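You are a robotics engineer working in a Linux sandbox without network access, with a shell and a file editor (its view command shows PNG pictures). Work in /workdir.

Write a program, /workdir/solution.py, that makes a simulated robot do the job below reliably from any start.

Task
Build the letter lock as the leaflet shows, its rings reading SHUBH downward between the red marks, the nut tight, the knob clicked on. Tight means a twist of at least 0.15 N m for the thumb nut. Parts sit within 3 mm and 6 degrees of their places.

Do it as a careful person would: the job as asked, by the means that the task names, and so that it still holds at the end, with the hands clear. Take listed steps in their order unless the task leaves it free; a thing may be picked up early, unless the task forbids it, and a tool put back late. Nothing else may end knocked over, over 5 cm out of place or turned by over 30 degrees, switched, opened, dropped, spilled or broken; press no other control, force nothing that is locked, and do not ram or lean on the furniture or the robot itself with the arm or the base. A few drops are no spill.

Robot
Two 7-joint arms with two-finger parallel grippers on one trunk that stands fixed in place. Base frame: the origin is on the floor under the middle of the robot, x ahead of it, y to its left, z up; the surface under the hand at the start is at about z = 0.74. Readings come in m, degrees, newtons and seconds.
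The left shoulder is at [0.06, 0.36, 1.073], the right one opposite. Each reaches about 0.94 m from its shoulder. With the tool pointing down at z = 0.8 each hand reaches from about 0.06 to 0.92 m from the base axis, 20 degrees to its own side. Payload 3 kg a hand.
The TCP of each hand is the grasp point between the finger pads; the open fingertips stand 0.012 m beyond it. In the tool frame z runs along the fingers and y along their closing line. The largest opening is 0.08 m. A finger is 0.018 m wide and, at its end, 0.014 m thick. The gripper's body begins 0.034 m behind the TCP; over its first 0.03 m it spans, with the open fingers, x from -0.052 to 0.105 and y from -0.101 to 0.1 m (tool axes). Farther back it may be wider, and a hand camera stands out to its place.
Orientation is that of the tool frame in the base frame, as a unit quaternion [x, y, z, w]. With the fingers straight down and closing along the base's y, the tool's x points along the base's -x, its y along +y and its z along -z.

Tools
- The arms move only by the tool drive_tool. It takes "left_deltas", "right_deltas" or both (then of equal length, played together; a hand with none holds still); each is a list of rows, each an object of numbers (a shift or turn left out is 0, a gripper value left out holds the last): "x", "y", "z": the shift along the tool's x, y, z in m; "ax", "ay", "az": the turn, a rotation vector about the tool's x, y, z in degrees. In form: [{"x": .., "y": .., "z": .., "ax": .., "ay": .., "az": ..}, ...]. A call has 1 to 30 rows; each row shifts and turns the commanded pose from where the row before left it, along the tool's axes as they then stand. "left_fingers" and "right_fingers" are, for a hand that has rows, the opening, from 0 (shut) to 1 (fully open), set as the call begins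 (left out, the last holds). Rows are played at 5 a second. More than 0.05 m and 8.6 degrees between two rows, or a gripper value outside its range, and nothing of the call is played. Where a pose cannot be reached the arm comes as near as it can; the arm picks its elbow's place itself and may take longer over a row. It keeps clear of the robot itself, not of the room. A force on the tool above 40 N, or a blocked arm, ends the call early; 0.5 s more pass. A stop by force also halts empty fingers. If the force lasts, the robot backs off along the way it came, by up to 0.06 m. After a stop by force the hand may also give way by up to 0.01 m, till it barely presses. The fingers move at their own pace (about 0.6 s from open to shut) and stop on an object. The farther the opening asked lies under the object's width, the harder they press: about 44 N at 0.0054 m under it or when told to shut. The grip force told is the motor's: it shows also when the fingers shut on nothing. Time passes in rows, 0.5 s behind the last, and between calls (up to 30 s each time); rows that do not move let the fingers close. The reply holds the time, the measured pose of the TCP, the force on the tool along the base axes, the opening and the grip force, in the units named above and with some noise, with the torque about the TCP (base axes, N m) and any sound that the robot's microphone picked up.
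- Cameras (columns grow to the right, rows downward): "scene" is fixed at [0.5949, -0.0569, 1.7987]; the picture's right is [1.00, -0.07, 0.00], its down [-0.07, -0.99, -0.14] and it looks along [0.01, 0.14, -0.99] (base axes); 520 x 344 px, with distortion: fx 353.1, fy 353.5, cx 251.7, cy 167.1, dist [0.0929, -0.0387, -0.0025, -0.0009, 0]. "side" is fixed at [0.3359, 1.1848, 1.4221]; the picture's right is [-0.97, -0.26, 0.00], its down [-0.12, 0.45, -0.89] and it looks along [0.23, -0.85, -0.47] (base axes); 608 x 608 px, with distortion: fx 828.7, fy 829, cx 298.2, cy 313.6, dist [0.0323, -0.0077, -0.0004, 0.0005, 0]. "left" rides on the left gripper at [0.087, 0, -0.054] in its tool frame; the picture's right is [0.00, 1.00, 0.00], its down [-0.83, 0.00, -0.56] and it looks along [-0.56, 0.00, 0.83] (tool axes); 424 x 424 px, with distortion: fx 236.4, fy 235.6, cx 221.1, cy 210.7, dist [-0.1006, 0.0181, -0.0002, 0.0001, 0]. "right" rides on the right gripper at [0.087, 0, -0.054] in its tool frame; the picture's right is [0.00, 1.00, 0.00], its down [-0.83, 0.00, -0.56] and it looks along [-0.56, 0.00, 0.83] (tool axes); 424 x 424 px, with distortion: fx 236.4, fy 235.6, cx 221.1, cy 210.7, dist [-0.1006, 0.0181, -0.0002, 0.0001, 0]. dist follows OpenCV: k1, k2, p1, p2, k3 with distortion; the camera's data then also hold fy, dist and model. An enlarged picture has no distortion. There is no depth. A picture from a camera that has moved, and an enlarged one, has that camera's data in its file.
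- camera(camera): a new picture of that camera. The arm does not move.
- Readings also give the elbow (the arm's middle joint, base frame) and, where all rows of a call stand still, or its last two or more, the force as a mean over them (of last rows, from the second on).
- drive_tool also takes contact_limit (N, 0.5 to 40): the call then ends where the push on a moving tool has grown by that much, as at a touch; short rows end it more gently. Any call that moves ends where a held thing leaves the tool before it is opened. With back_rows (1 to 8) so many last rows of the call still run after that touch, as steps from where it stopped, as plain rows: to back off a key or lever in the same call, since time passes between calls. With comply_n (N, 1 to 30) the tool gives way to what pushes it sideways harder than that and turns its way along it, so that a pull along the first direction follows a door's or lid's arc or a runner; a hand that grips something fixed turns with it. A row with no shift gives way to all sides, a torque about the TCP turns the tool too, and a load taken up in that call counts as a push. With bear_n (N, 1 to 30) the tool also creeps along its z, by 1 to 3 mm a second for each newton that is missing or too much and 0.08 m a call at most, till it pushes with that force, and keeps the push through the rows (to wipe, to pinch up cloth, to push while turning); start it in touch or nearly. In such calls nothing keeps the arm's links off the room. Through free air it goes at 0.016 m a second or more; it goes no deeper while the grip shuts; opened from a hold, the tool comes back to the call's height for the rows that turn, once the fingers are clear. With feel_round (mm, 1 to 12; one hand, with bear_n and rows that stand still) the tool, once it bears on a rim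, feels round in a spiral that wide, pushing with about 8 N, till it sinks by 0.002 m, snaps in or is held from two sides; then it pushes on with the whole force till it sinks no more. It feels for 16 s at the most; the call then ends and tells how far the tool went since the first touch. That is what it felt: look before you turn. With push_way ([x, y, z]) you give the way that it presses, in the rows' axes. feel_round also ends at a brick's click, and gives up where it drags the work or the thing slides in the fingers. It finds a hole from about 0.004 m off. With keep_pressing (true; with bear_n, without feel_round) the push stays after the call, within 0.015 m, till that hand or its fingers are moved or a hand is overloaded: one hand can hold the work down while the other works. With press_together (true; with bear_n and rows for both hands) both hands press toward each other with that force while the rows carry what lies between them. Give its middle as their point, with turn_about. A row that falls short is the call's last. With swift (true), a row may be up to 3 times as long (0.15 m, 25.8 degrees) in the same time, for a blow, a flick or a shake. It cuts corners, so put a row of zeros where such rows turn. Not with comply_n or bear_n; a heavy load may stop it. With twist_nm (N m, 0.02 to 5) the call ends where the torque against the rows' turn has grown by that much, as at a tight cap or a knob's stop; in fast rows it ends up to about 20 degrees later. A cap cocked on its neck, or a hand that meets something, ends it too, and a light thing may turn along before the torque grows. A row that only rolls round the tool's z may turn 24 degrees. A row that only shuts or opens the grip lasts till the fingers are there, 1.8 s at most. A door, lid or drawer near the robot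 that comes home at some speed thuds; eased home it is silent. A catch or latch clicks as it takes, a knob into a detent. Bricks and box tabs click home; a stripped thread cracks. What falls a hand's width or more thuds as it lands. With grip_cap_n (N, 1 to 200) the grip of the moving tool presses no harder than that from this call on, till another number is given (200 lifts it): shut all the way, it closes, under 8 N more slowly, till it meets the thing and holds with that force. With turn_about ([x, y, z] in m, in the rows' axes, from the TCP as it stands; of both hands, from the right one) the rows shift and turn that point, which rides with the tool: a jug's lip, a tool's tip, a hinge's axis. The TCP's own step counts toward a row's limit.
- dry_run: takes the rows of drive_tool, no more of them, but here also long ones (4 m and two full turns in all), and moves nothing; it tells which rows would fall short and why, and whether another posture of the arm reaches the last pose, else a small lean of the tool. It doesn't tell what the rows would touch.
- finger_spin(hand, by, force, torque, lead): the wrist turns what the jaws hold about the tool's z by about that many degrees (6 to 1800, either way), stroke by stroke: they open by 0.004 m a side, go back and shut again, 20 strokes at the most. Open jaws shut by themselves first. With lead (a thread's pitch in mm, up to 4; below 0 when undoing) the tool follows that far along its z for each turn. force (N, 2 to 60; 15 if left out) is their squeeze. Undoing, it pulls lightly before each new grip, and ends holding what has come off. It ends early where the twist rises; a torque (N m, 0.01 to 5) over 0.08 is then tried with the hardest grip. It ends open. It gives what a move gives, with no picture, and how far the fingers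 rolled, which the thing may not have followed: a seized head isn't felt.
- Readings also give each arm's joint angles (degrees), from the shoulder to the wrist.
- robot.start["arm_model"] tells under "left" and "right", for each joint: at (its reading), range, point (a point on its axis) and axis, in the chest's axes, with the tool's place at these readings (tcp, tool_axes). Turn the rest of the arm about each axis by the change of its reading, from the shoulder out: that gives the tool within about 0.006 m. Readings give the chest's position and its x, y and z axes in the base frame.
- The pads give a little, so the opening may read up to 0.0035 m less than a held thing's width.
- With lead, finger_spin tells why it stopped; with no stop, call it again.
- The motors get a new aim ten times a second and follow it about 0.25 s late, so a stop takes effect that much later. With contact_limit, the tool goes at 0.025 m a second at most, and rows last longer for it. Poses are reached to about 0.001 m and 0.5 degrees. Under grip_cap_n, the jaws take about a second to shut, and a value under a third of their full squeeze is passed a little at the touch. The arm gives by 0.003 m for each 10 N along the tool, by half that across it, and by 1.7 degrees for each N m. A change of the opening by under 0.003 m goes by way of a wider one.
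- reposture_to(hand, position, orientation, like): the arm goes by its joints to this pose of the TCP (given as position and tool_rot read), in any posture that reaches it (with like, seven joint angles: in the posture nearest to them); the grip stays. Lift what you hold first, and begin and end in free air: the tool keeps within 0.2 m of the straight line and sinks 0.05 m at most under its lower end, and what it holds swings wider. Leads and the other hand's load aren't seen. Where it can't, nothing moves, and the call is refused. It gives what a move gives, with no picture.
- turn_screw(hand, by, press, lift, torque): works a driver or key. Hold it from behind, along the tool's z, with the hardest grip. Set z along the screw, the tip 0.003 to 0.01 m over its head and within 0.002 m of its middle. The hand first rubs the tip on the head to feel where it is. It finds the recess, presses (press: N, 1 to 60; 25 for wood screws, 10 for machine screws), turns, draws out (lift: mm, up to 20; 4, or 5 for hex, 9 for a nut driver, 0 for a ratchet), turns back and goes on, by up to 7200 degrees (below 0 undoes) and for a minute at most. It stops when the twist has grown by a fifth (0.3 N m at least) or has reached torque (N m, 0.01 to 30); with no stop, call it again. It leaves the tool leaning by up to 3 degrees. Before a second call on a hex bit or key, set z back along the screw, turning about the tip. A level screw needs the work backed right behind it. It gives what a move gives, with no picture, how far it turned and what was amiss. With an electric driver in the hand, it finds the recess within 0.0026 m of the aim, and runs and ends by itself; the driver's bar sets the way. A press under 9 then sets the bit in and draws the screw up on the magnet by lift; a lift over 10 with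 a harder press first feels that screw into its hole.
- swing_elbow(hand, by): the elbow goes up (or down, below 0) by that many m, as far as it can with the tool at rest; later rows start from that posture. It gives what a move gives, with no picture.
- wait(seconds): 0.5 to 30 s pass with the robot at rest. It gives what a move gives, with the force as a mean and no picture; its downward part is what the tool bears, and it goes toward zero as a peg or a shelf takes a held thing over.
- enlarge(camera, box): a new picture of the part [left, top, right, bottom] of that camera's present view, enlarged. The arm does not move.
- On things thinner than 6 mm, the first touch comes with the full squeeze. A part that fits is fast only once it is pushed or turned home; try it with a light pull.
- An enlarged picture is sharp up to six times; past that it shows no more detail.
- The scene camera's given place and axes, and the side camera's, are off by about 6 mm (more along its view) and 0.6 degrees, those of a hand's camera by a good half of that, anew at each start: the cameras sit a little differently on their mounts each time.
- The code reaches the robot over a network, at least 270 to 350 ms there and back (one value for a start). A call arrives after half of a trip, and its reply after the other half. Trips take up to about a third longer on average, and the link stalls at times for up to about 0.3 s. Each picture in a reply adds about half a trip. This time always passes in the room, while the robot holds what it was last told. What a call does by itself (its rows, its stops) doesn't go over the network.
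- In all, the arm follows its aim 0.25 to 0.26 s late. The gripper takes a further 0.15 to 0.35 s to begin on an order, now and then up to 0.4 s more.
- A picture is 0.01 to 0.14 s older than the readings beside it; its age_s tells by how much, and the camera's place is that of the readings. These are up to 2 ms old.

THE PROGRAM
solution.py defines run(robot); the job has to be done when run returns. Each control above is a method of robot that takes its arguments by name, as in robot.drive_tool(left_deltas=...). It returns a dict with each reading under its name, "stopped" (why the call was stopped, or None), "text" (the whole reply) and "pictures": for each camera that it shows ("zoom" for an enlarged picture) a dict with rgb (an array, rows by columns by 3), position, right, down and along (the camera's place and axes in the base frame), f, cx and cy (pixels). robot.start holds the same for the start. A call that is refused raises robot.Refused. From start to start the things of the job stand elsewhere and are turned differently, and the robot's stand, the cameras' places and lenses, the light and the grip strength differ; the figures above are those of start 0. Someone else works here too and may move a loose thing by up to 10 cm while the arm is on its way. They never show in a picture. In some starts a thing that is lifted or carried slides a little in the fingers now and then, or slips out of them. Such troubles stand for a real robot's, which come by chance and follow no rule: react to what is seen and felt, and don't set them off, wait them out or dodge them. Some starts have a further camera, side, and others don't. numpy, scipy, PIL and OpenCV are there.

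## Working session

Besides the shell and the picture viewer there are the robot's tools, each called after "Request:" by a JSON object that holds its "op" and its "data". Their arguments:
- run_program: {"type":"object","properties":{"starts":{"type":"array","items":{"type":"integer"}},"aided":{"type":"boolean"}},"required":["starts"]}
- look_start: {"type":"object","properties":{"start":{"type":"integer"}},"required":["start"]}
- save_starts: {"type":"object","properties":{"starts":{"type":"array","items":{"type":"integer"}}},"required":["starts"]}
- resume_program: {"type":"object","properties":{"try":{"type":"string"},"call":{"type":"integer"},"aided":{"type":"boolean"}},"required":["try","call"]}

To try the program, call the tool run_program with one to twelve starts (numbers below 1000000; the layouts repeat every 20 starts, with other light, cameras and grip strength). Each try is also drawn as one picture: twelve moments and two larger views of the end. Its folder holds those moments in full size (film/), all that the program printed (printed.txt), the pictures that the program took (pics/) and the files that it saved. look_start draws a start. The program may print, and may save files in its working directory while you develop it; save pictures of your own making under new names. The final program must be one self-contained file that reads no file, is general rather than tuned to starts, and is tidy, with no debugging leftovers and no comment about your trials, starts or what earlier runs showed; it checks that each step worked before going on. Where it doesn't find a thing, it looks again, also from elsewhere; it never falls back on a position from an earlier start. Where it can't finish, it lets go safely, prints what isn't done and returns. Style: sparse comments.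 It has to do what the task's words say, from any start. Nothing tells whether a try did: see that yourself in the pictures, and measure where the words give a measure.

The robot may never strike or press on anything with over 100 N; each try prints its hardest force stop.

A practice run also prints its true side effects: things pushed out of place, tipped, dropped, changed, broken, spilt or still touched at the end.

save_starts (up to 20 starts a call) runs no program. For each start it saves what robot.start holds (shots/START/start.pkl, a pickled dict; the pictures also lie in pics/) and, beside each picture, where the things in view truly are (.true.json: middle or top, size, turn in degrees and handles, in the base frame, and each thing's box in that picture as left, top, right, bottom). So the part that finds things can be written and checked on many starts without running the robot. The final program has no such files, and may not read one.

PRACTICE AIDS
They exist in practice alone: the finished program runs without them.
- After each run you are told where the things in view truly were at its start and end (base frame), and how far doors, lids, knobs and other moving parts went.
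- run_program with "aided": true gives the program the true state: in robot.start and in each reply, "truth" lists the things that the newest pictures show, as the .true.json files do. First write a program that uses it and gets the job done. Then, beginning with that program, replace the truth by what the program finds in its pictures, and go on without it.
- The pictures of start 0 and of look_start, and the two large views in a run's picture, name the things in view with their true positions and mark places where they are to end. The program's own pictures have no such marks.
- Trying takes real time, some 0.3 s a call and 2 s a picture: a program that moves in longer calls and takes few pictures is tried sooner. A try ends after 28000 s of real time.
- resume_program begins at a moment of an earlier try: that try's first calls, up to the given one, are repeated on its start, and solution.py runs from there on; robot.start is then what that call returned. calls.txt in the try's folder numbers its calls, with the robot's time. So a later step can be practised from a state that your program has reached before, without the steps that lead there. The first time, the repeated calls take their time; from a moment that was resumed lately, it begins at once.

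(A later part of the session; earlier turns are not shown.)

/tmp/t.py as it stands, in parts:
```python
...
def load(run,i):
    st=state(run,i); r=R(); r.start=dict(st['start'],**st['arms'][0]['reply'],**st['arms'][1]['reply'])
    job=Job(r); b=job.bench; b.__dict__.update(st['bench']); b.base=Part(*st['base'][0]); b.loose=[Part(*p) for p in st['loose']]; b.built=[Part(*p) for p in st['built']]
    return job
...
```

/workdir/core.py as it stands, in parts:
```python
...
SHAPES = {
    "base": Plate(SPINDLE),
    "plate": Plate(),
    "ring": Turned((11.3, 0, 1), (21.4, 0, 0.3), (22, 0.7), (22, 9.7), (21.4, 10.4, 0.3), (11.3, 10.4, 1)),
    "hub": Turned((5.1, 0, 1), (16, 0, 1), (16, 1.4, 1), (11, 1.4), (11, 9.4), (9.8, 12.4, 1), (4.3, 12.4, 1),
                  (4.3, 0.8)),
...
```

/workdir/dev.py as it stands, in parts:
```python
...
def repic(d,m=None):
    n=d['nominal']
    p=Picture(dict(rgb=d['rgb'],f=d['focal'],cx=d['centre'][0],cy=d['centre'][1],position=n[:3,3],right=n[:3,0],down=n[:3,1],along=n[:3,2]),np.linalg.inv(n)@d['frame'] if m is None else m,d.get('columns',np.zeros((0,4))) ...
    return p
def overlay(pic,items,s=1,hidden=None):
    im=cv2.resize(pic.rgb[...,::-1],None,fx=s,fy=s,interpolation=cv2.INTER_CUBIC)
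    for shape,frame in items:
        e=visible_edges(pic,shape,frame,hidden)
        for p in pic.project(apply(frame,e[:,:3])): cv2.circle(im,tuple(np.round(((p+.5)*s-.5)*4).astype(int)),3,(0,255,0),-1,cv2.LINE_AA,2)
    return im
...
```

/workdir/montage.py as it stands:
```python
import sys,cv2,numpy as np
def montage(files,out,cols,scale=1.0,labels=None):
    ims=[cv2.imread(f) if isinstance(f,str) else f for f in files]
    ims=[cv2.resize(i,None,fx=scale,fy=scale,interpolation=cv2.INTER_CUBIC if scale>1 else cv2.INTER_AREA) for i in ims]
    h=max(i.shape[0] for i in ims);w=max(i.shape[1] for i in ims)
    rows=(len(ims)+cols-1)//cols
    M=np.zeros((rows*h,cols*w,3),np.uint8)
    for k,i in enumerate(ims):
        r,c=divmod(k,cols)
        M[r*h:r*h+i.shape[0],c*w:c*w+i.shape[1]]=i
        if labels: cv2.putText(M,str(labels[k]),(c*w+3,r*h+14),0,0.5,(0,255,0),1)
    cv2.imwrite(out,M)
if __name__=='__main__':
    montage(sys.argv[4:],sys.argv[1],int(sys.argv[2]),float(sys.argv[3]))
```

View /workdir/v/m.png

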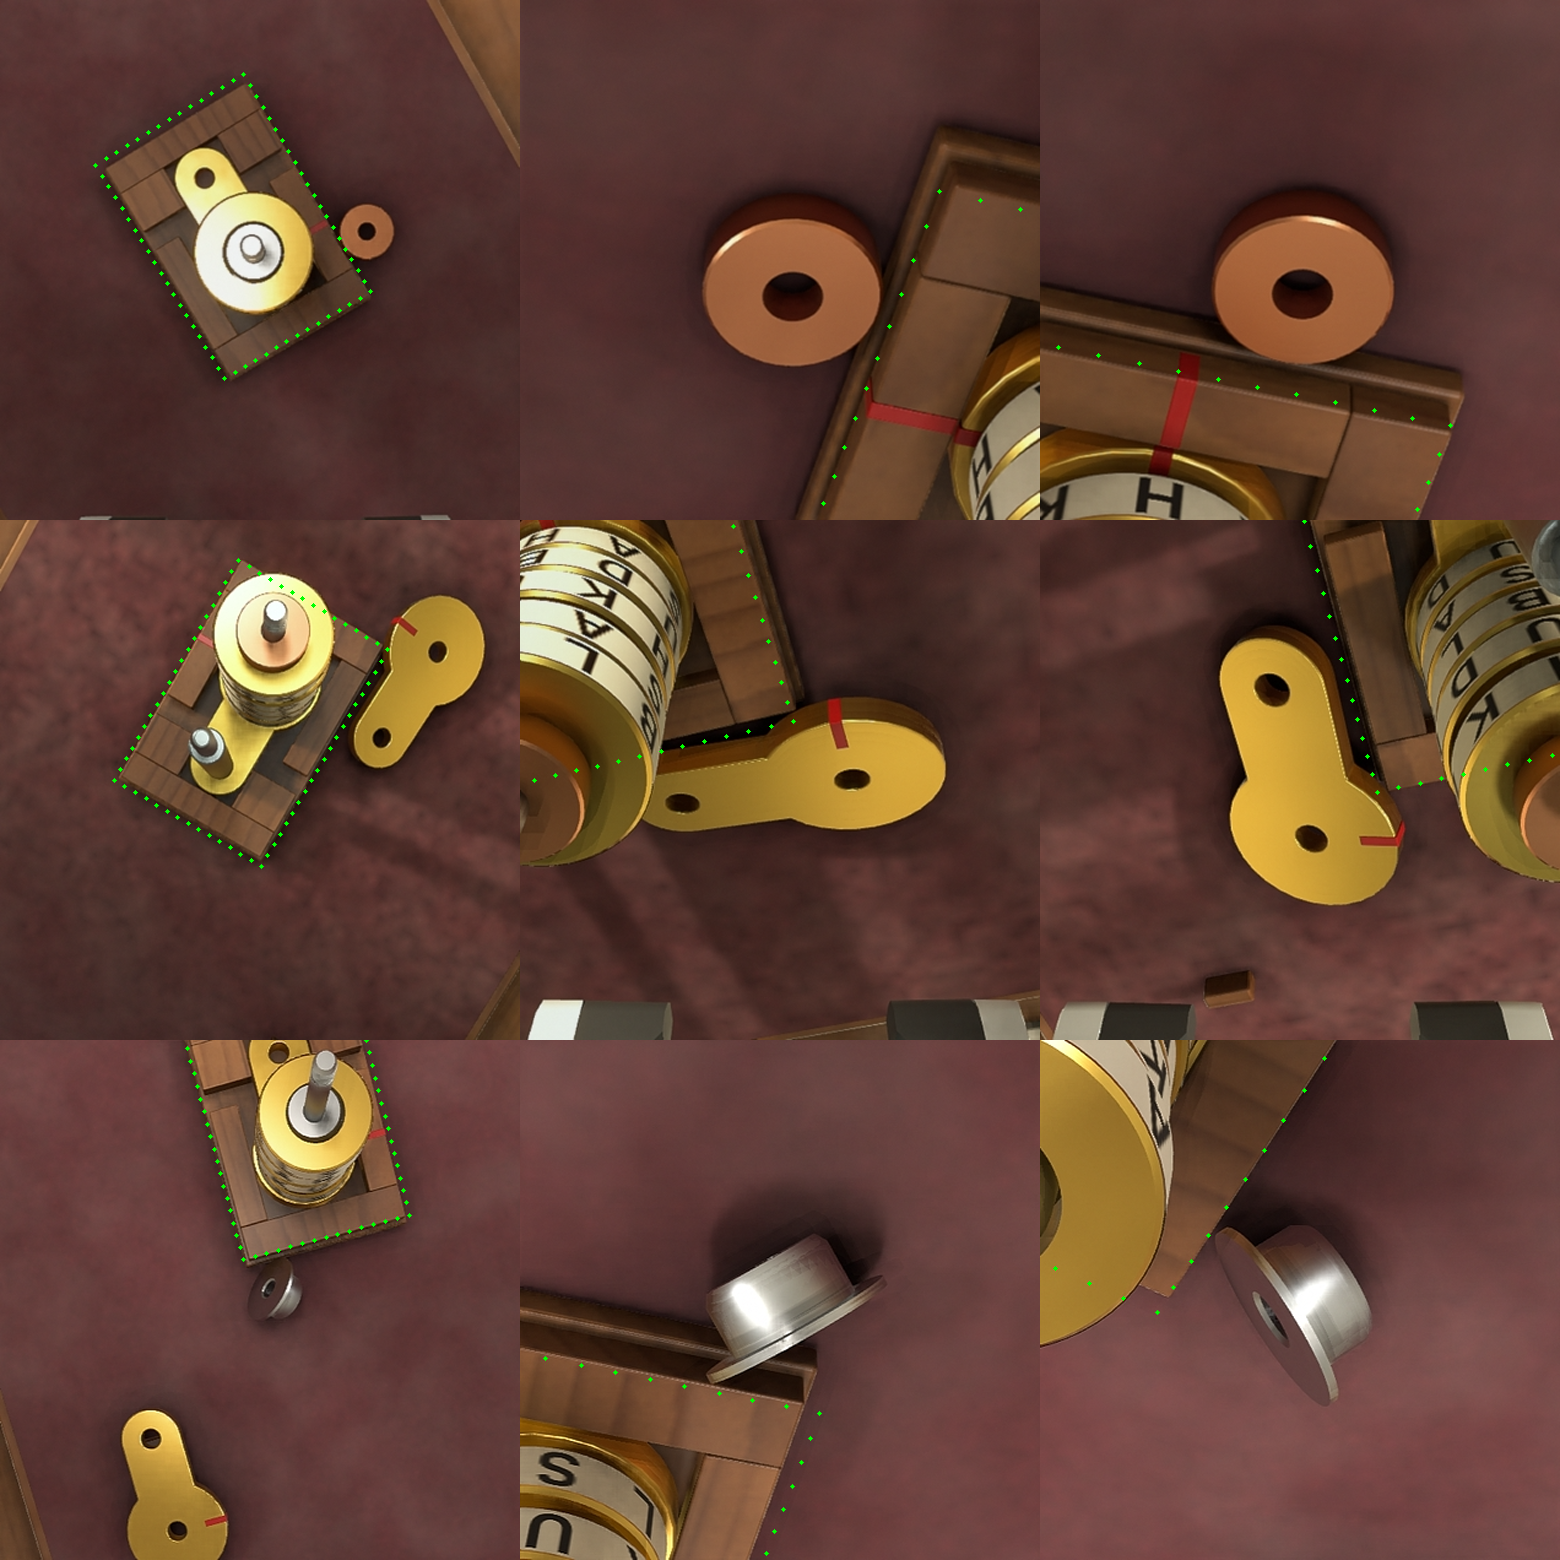

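```bash
cd /workdir; grep -n "== step\|TROUBLE\|INJECT\|astray\|map \|examine" runs/016_start58/log.txt | cut -c1-170 | sed -n 1,120p
```

```text
1:  25   50.7 map hu86 hu81 hu81 hu81 hu79 ri92 ri92 ri89 ri88 ri83
4:  56  112.9 map ba70 hu86 hu85 hu84 hu83 hu83 kn62 nu83 pl93 pl67 ri93 ri93 ri90 ri88 ri84 sp80
6:  60  134.8 == step 0 hub call 60
7:  64  143.2 examine hub [606.2 219.3 759.2] 1.11 tilt 0.00
31:  95  207.5 == step 1 ring H call 95
34: 102  224.1 examine ring [624.2 -36.9 758.6] 1.08 tilt 0.00
41: 118  256.4 INJECT ring at [639.3  86.7 904.7] [(array([627., 103., 771.]), 23)]
43: 118  264.8 TROUBLE Trouble('the right arm was stopped: the held thing left the tool (injected)')
46: 131  320.7 astray ring 2.24 [627.7 103.1 771.9] tilt 23.03 [ 96.8  93.6 104.8] [True, True] 1.03 False
53: 145  351.4 INJECT ring at [622.9 104.7 866.2] [(array([625., 102., 770.]), 22)]
55: 145  355.9 TROUBLE Trouble('the right arm was stopped: the held thing left the tool (injected)')
58: 160  408.9 astray ring 1.90 [625.6 101.8 771.3] tilt 21.73 [ 73.6  93.3 107.4] [True, True] 0.98 False
72: 186  472.6 examine ring [596.  -14.5 758.3] 1.10 tilt 0.00
94: 213  536.9 == step 2 hub call 213
95: 219  547.7 examine hub [624.  281.  759.1] 1.13 tilt 0.00
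102: 231  567.5 INJECT hub at [625.  280.9 867.3] [(array([624., 281., 764.]), 0)]
104: 231  571.1 TROUBLE Trouble('the left arm was stopped: the held thing left the tool (injected)')
107: 243  605.3 astray hub 2.09 [624.6 280.9 764.9] tilt 0.25 [ 60.2  89.4 100.7] [True, True] 0.94 False
108: 245  611.0 examine hub [624.4 281.1 758.9] 1.13 tilt 0.00
116: 256  634.8 TROUBLE Trouble('the left arm was stopped: stopped in row 6 (left hand): the held thing left the tool; the commanded pose is now the measured one')
119: 268  678.6 astray hub 1.89 [646.3 257.3 764.7] tilt 0.26 [ 87.5 104.5 103.1] [True, True] 1.03 False
120: 270  684.2 examine hub [646.  257.7 759.1] 1.12 tilt 0.00
129: 285  707.1 INJECT hub at [678.9 112.4 891.8] [(array([653.,  -9., 769.]), 120)]
131: 285  711.4 TROUBLE Trouble('the left arm was stopped: the held thing left the tool (injected)')
134: 297  756.0 astray hub 1.50 [694.5 247.  764.5] tilt 0.37 [101.3 111.2 106.7] [True, True] 1.09 True
135: 301  769.4 astray hub 1.02 [709.   97.2 779.1] tilt 87.16 [ 2.9 21.  12.6] [False, False] 0.23 False
136: 305  782.7 astray hub 1.01 [709.8  95.2 776.2] tilt 86.76 [20.7 13.3  7.3] [False, False] 0.22 False
137: 309  796.6 astray hub 0.94 [652.3 124.8 720.7] tilt 86.11 [ 1.7 11.5  2. ] [False, False] 0.15 False
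138: 313  810.3 astray hub 0.71 [709.1 145.1 732.5] tilt 131.16 [2.8 0.  1.8] [False, False] 0.00 False
139: 317  819.9 examine hub [624. 349. 759.] 1.11 tilt 0.00
164: 348  882.4 == step 3 ring B call 348
167: 353  896.6 examine ring [ 624.2 -114.9  758.8] 1.06 tilt 0.00
189: 378  952.0 == step 4 hub call 378
190: 384  970.7 examine hub [694.2 247.1 759.3] 1.12 tilt 0.00
217: 417 1035.8 == step 5 ring U call 417
220: 422 1049.5 examine ring [ 620.1 -209.1  758.7] 1.07 tilt 0.00
241: 447 1105.3 == step 6 hub call 447
242: 452 1122.1 examine hub [694.  315.1 759.1] 1.12 tilt 0.00
266: 482 1183.5 == step 7 ring H call 482
269: 487 1198.9 examine ring [699.1 -75.8 758.4] 1.08 tilt 0.00
291: 515 1272.0 == step 8 hub call 515
292: 536 1316.5 map ba69 kn63 nu84 pl92 ri94 sp81
293: 545 1382.6 astray hub 1.56 [801.8  41.3 771.4] tilt 148.93 [23.3  0.   1.5] [False, False] 0.00 False
294: 550 1399.0 astray hub 1.19 [649.2  96.5 804.2] tilt 90.15 [35.2  3.9 16.4] [False, True] 0.30 False
295: 555 1415.8 astray hub 1.15 [ 906.6 -355.8  777.6] tilt 108.89 [13.5  0.5  0.8] [False, False] 0.26 False
296: 560 1431.9 astray hub 1.03 [704.5 121.2 774.3] tilt 95.19 [16.3  9.  22.1] [False, True] 0.31 False
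297: 566 1449.8 astray hub 1.03 [660.1 150.3 810.2] tilt 94.11 [15.5  7.7  0.5] [True, False] 0.24 False
298: 570 1462.2 astray hub 1.02 [684.7 120.5 768.4] tilt 157.20 [ 8.9 23.7 11.6] [True, True] 0.33 False
299: 576 1481.6 astray hub 0.94 [677.8  67.4 765.3] tilt 174.94 [32.2  4.3 34.3] [False, True] 0.29 False
300: 580 1494.2 astray hub 0.91 [695.8  31.2 864.5] tilt 88.13 [2. 0. 0.] [False, False] 0.00 False
301: 585 1510.6 astray hub 0.89 [710.1 119.6 775.3] tilt 86.82 [ 5.3 15.1 43.4] [True, False] 0.48 False
302: 590 1528.8 astray hub 0.88 [899.4 486.  744.9] tilt 86.55 [7.5 2.4 3.8] [True, True] 0.22 False
303: 630 1617.7 map ba70 kn63 nu86 pl93 ri88 sp82
304: 637 1682.4 astray hub 2.18 [805.6  49.  766.8] tilt 161.71 [ 4.6 14.6  0. ] [False, False] 0.00 False
305: 641 1695.3 astray hub 1.38 [669.2 115.  800.7] tilt 154.39 [13.7  8.2 15.9] [True, True] 0.27 False
306: 645 1709.2 astray hub 1.19 [639.4 120.6 800.5] tilt 80.96 [12.2 35.4 12.9] [False, False] 0.31 False
307: 649 1721.5 astray hub 1.14 [645.8  58.  866.7] tilt 84.84 [7.2 0.4 1.8] [False, False] 0.16 False
308: 653 1734.1 astray hub 1.11 [649.   96.8 804. ] tilt 89.82 [17.9  3.5 17.1] [False, True] 0.35 False
309: 657 1746.7 astray hub 1.02 [643.6  55.4 846.6] tilt 84.36 [18.1  2.   3.5] [False, False] 0.27 False
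310: 661 1759.9 astray hub 1.02 [643.2 122.4 781.7] tilt 83.29 [26.6  9.5  7. ] [False, False] 0.33 False
311: 665 1772.4 astray hub 0.98 [656.9  54.5 772.1] tilt 26.91 [ 9.7 13.7 10.3] [False, False] 0.18 False
312: 669 1785.9 astray hub 0.98 [645.7 101.6 858.2] tilt 102.19 [14.2  0.   0. ] [False, False] 0.00 False
313: 674 1800.9 astray hub 0.98 [901.7 467.4 756.9] tilt 86.01 [11.2  2.7  7.5] [True, True] 0.35 False
314: 678 1812.5 astray hub 0.97 [698.6  47.2 777.5] tilt 86.33 [14.4  6.1  8.3] [True, False] 0.27 False
315: 682 1826.2 astray hub 0.94 [650.6 107.4 839.3] tilt 94.00 [13.   2.8  6.5] [False, True] 0.28 False
316: 686 1839.2 astray hub 0.94 [715.2 531.6 767.8] tilt 91.85 [7.6 3.2 2.7] [False, False] 0.19 False
317: 691 1850.2 astray hub 0.90 [ 228.4 -445.1  788.4] tilt 95.31 [19.6 13.3 10.8] [True, True] 0.34 False
318: 691 1850.2 TROUBLE Trouble('no hub was found')
321: 721 1919.1 map ba68 kn61 nu85 pl94 ri94 sp79
322: 732 1987.8 astray hub 1.56 [801.3  42.3 770.5] tilt 146.41 [28.5  0.   0. ] [False, False] 0.00 False
323: 739 2006.1 astray hub 1.36 [618.3 162.  904. ] tilt 96.98 [19.5 15.8  4.3] [False, False] 0.20 False
324: 743 2020.0 astray hub 1.34 [652.7 148.5 800.1] tilt 99.08 [16.8  2.5  1.3] [False, False] 0.26 False
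325: 748 2037.9 astray hub 1.13 [709.2  52.4 752.1] tilt 86.07 [19.3  0.   9.5] [False, False] 0.00 False
326: 753 2054.9 astray hub 1.08 [794.7 280.2 768.1] tilt 142.17 [10.3  4.8  0. ] [False, False] 0.00 False
327: 757 2066.8 astray hub 1.02 [656.9  51.5 780.1] tilt 123.79 [13.2  7.5  5.3] [False, False] 0.25 False
328: 761 2079.8 astray hub 1.00 [649.4  97.  803.5] tilt 90.89 [26.5  4.1 17.4] [False, True] 0.27 False
329: 766 2098.3 astray hub 0.96 [680.2  66.1 766.7] tilt 160.80 [32.8  2.6 32.7] [False, True] 0.28 False
330: 771 2116.7 astray hub 0.96 [894.9 467.  790.7] tilt 81.84 [10.8 11.7  2.1] [True, True] 0.29 False
331: 775 2131.3 astray hub 0.92 [655.7 116.8 863.4] tilt 86.53 [12.1  0.   0. ] [False, False] 0.00 False
332: 816 2225.1 map ba69 kn60 nu85 pl93 ri89 sp82
333: 823 2288.9 astray hub 2.19 [803.1  43.5 768.6] tilt 135.19 [ 2.4 19.9  0. ] [False, False] 0.00 False
334: 827 2301.4 astray hub 1.41 [665.9 109.5 792.4] tilt 171.17 [ 7.3 10.8 20.5] [True, True] 0.30 False
335: 831 2313.9 astray hub 1.21 [652.6  98.6 865.4] tilt 89.12 [4.8 0.  0. ] [False, False] 0.00 False
336: 835 2327.6 astray hub 1.20 [639.4 116.3 807.2] tilt 83.69 [ 8.1  6.5 20. ] [False, False] 0.31 False
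337: 839 2339.4 astray hub 1.15 [659.3  59.8 867.1] tilt 120.55 [1.8 0.7 0. ] [False, False] 0.00 False
338: 843 2351.7 astray hub 1.14 [658.   51.4 811.7] tilt 84.17 [29.8  1.3  8.5] [False, False] 0.31 False
339: 847 2363.6 astray hub 1.10 [656.   45.4 773.3] tilt 85.95 [14.4 11.3  3.6] [False, False] 0.32 False
340: 851 2375.6 astray hub 1.00 [688.   52.7 865.3] tilt 116.63 [1.  0.3 0. ] [False, False] 0.00 False
341: 855 2388.3 astray hub 1.00 [653.3  64.3 777.7] tilt 52.37 [10.   9.7  8. ] [False, False] 0.25 False
342: 859 2401.6 astray hub 1.00 [638.4  92.3 816.3] tilt 83.23 [24.6  5.3 14.2] [False, True] 0.35 False
343: 863 2415.8 astray hub 0.98 [904.1 467.5 762.1] tilt 85.51 [11.8  2.5  6.8] [True, True] 0.35 False
344: 867 2427.8 astray hub 0.95 [648.8 129.6 852.6] tilt 80.93 [10.1  2.   0. ] [False, False] 0.00 False
345: 871 2441.3 astray hub 0.95 [693.5 145.2 821.7] tilt 93.43 [16.6  9.7  0.3] [False, False] 0.27 False
346: 875 2454.4 astray hub 0.95 [633.1  93.4 866.1] tilt 94.17 [29.4  0.   2.8] [False, False] 0.00 False
347: 875 2454.4 TROUBLE Trouble('no hub was found')
350: 900 2508.6 map ba68 kn61 nu84 pl93 ri94 sp81
351: 909 2573.3 astray hub 1.53 [807.5  44.1 776.1] tilt 128.36 [24.2  0.  78. ] [False, False] 0.00 False
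352: 914 2588.8 astray hub 1.28 [625.1 160.9 886. ] tilt 84.99 [13.3  2.5  1.8] [False, False] 0.26 False
353: 918 2602.3 astray hub 1.08 [649.5  97.2 803.5] tilt 89.29 [12.5  3.8 16.3] [False, True] 0.26 False
354: 923 2615.6 astray hub 1.01 [682.9 121.2 779. ] tilt 163.39 [12.9 32.1 12.1] [False, True] 0.32 False
355: 929 2634.3 astray hub 0.98 [710.5  53.3 757.9] tilt 86.48 [35.9 11.3  6.1] [False, False] 0.29 False
356: 934 2652.2 astray hub 0.92 [885.6 400.1 809.1] tilt 90.84 [ 9.6 17.4  1.6] [True, True] 0.29 False
357: 939 2670.8 astray hub 0.91 [678.6  66.6 767.2] tilt 175.20 [26.7  8.8 23.6] [False, True] 0.27 False
358: 944 2688.4 astray hub 0.89 [891.5 476.2 758.7] tilt 114.84 [1.8 3.3 4.8] [False, True] 0.16 False
359: 948 2701.1 astray hub 0.85 [646.9 151.6 823.1] tilt 97.66 [ 9.6 12.1  0.4] [True, False] 0.26 False
360: 952 2714.6 astray hub 0.84 [653.8 111.5 865.7] tilt 89.32 [6.4 0.  0. ] [False, False] 0.00 False
361: 992 2806.4 map ba69 kn58 nu85 pl93 ri89 sp80
362:1000 2872.8 astray hub 2.14 [805.6  49.  767.3] tilt 158.13 [ 7.3 11.4  0. ] [False, False] 0.00 False
363:1005 2886.7 astray hub 1.38 [662.3 112.6 786.9] tilt 159.93 [ 5.9 10.8 17.4] [True, True] 0.26 False
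364:1009 2900.2 astray hub 1.14 [652.9 101.7 865.1] tilt 87.71 [2.2 0.  0. ] [False, False] 0.00 False
365:1013 2913.0 astray hub 1.14 [634.9  71.7 834.9] tilt 82.88 [39.8 11.5 13.3] [False, False] 0.27 False
366:1017 2924.3 astray hub 1.13 [651.3  54.2 831.3] tilt 83.59 [15.4 10.3  0.5] [False, False] 0.25 False
367:1021 2936.0 astray hub 1.10 [635.8  59.5 791.3] tilt 123.16 [15.1  1.9 44. ] [False, False] 0.26 False
368:1025 2949.4 astray hub 1.08 [640.7 121.3 796.9] tilt 83.28 [34.3 30.  15.3] [False, False] 0.32 False
369:1029 2961.4 astray hub 1.06 [650.3  43.7 776. ] tilt 92.30 [ 4.6  6.4 16.6] [False, False] 0.14 False
370:1033 2972.7 astray hub 1.02 [656.2  45.4 773. ] tilt 86.26 [11.5 10.5  3.5] [False, False] 0.29 False
371:1038 2987.3 astray hub 1.00 [904.2 467.6 761.8] tilt 85.93 [12.1  2.5  6.6] [True, True] 0.34 False
372:1042 2998.4 astray hub 0.97 [702.  533.6 729.7] tilt 93.89 [10.4  6.   1.3] [False, False] 0.22 False
373:1046 3010.5 astray hub 0.96 [724.2 531.  803.4] tilt 88.50 [16.7  1.7  0.9] [False, False] 0.30 False
374:1051 3027.8 astray hub 0.91 [653.   -9.3 770.2] tilt 120.26 [42.1 69.2 74.2] [True, True] 0.71 False
```

```bash
cd /workdir; cat > /tmp/v1.py <<'E'
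import sys; sys.path.insert(0,'/workdir')
from dev import *
ims=[]
run='runs/016_start58'
for n in (637,1051):
    a=pickle.load(open(f'{run}/astray_{n:04d}.pkl','rb'))
    print([(t['name'],np.round(np.array(t['centre'])*1e3)) for t in a['truth'] or []])
    for d in a['pics']:
        p=repic(d); print(p.rgb.shape,p.focal); im=overlay(p,[(SHAPES['hub'],a['frame'])]); ims.append(cv2.resize(im,(520,520),interpolation=cv2.INTER_CUBIC))
cv2.imwrite('v/m.png',np.vstack([np.hstack(ims[k:k+3]) for k in (0,3)]))
E
python3 /tmp/v1.py; sed -n 375,420p runs/016_start58/log.txt | cut -c1-170 | grep -v steer
```

```text
[('steel hub', array([679., 114., 778.])), ('letter ring', array([679., 114., 779.])), ('steel hub', array([653.,  -9., 769.])), ('letter ring', array([679., 113., 791.])), ('steel hub', array([679., 113., 791.])), ('letter ring', array([680., 113., 803.])), ('steel hub', array([680., 114., 803.])), ('letter ring', array([680., 113., 816.])), ('steel hub', array([680., 114., 815.])), ('letter ring', array([ 699., -154.,  763.])), ('copper spacer', array([805.,  45., 762.])), ('shackle bar', array([784., -52., 811.])), ('end plate', array([784., 250., 771.])), ('thumb nut', array([ 784., -127.,  767.])), ('bar knob', array([ 784., -192.,  771.])), ('lock spindle', array([679.,  95., 812.]))]
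(424, 424, 3) 466.5
(424, 424, 3) 1501.3
(424, 424, 3) 1494.8
[('steel hub', array([679., 114., 778.])), ('letter ring', array([679., 114., 779.])), ('steel hub', array([653.,  -9., 769.])), ('letter ring', array([679., 113., 791.])), ('steel hub', array([679., 113., 791.])), ('letter ring', array([680., 113., 803.])), ('steel hub', array([680., 114., 803.])), ('letter ring', array([680., 113., 816.])), ('steel hub', array([680., 114., 815.])), ('letter ring', array([ 699., -154.,  763.])), ('copper spacer', array([805.,  45., 762.])), ('shackle bar', array([784., -52., 811.])), ('end plate', array([784., 250., 771.])), ('thumb nut', array([ 784., -127.,  767.])), ('bar knob', array([ 784., -192.,  771.])), ('lock spindle', array([679.,  95., 812.]))]
(424, 424, 3) 464.2
(424, 424, 3) 1224.9
(424, 424, 3) 1224.9
1057 3061.5 pick hub left -120.14 165 [ 0.2  0.2 -0.8] 0.87 cost 3.32
1062 3071.8 grip 30.90 24.2 [-0.3  1.   0. ]
1067 3087.7 swing left [  22.   15.    0.  140.  124.   86. -114.] [  22.   15.    1.  140.  124.   86. -114.] 1.04
1069 3093.0 swing right [  6.  10.   0. 140.  95.  87. -16.] [  4.  10.   1. 140.  95.  87. -16.] 0.84
1074 3107.2 grip 20.50 23.7 [-1.4 -2.   0. ]
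1077 3115.5 swing left [-15. -30.   0. 151.   0.  58. -16.] [-15. -30.  -1. 151.  -0.  58. -15.] 0.55
1079 3121.0 swing right [-16. -30.   0. 151.   0.  58. -16.] [-15. -30.  -0. 151.   0.  58. -16.] 0.65
   [1084 drive_tool] stopped in row 14 (right hand): the force on the tool changed by as much as was asked; the commanded pose now  
1084 3137.6 put [596.8 -13.7 758.7] 0.00 [-0.8  0.5 -0.1]
1090 3152.1 seated [4.  1.8 0.1] 0.14
1092 3156.1 seated [-0.8  4.6 -0.1] 0.13
1098 3166.1 examine hub [595.8 -13.5 758.8] 1.15 tilt 0.00
1102 3179.5 pick hub left -90.00 30 [ 0.2  0.  -0.1] 1.13 cost 3.96
1107 3189.6 grip 20.50 24.4 [0.2 0.2 0.4]
1111 3195.2 hold [-0.7 -0.4  0. ] 1.03 20.50 TRUE fwd 0.2 side -0.8 up -0.9 tilt 0
1111 3195.2 tip [ 0.4 -0.8  0. ] 0.57
   [1123 drive_tool] stopped in row 8 (left hand): the force on the tool changed by as much as was asked; the commanded pose now li 
1123 3218.9 lower [-0.2  0.3  0.2] [-0.2 -0.1  0.9]
1128 3228.0 seated [-0.1  0.3  0.7] 0.88
1128 3228.0 yaws [-2.5, -1.5, -0.5, -0.5] [-91.0]
1128 3228.0 == step 9 ring S call 1128
1135 3245.2 read 0.92 0.32
1135 3245.2 read 0.66 0.02
```

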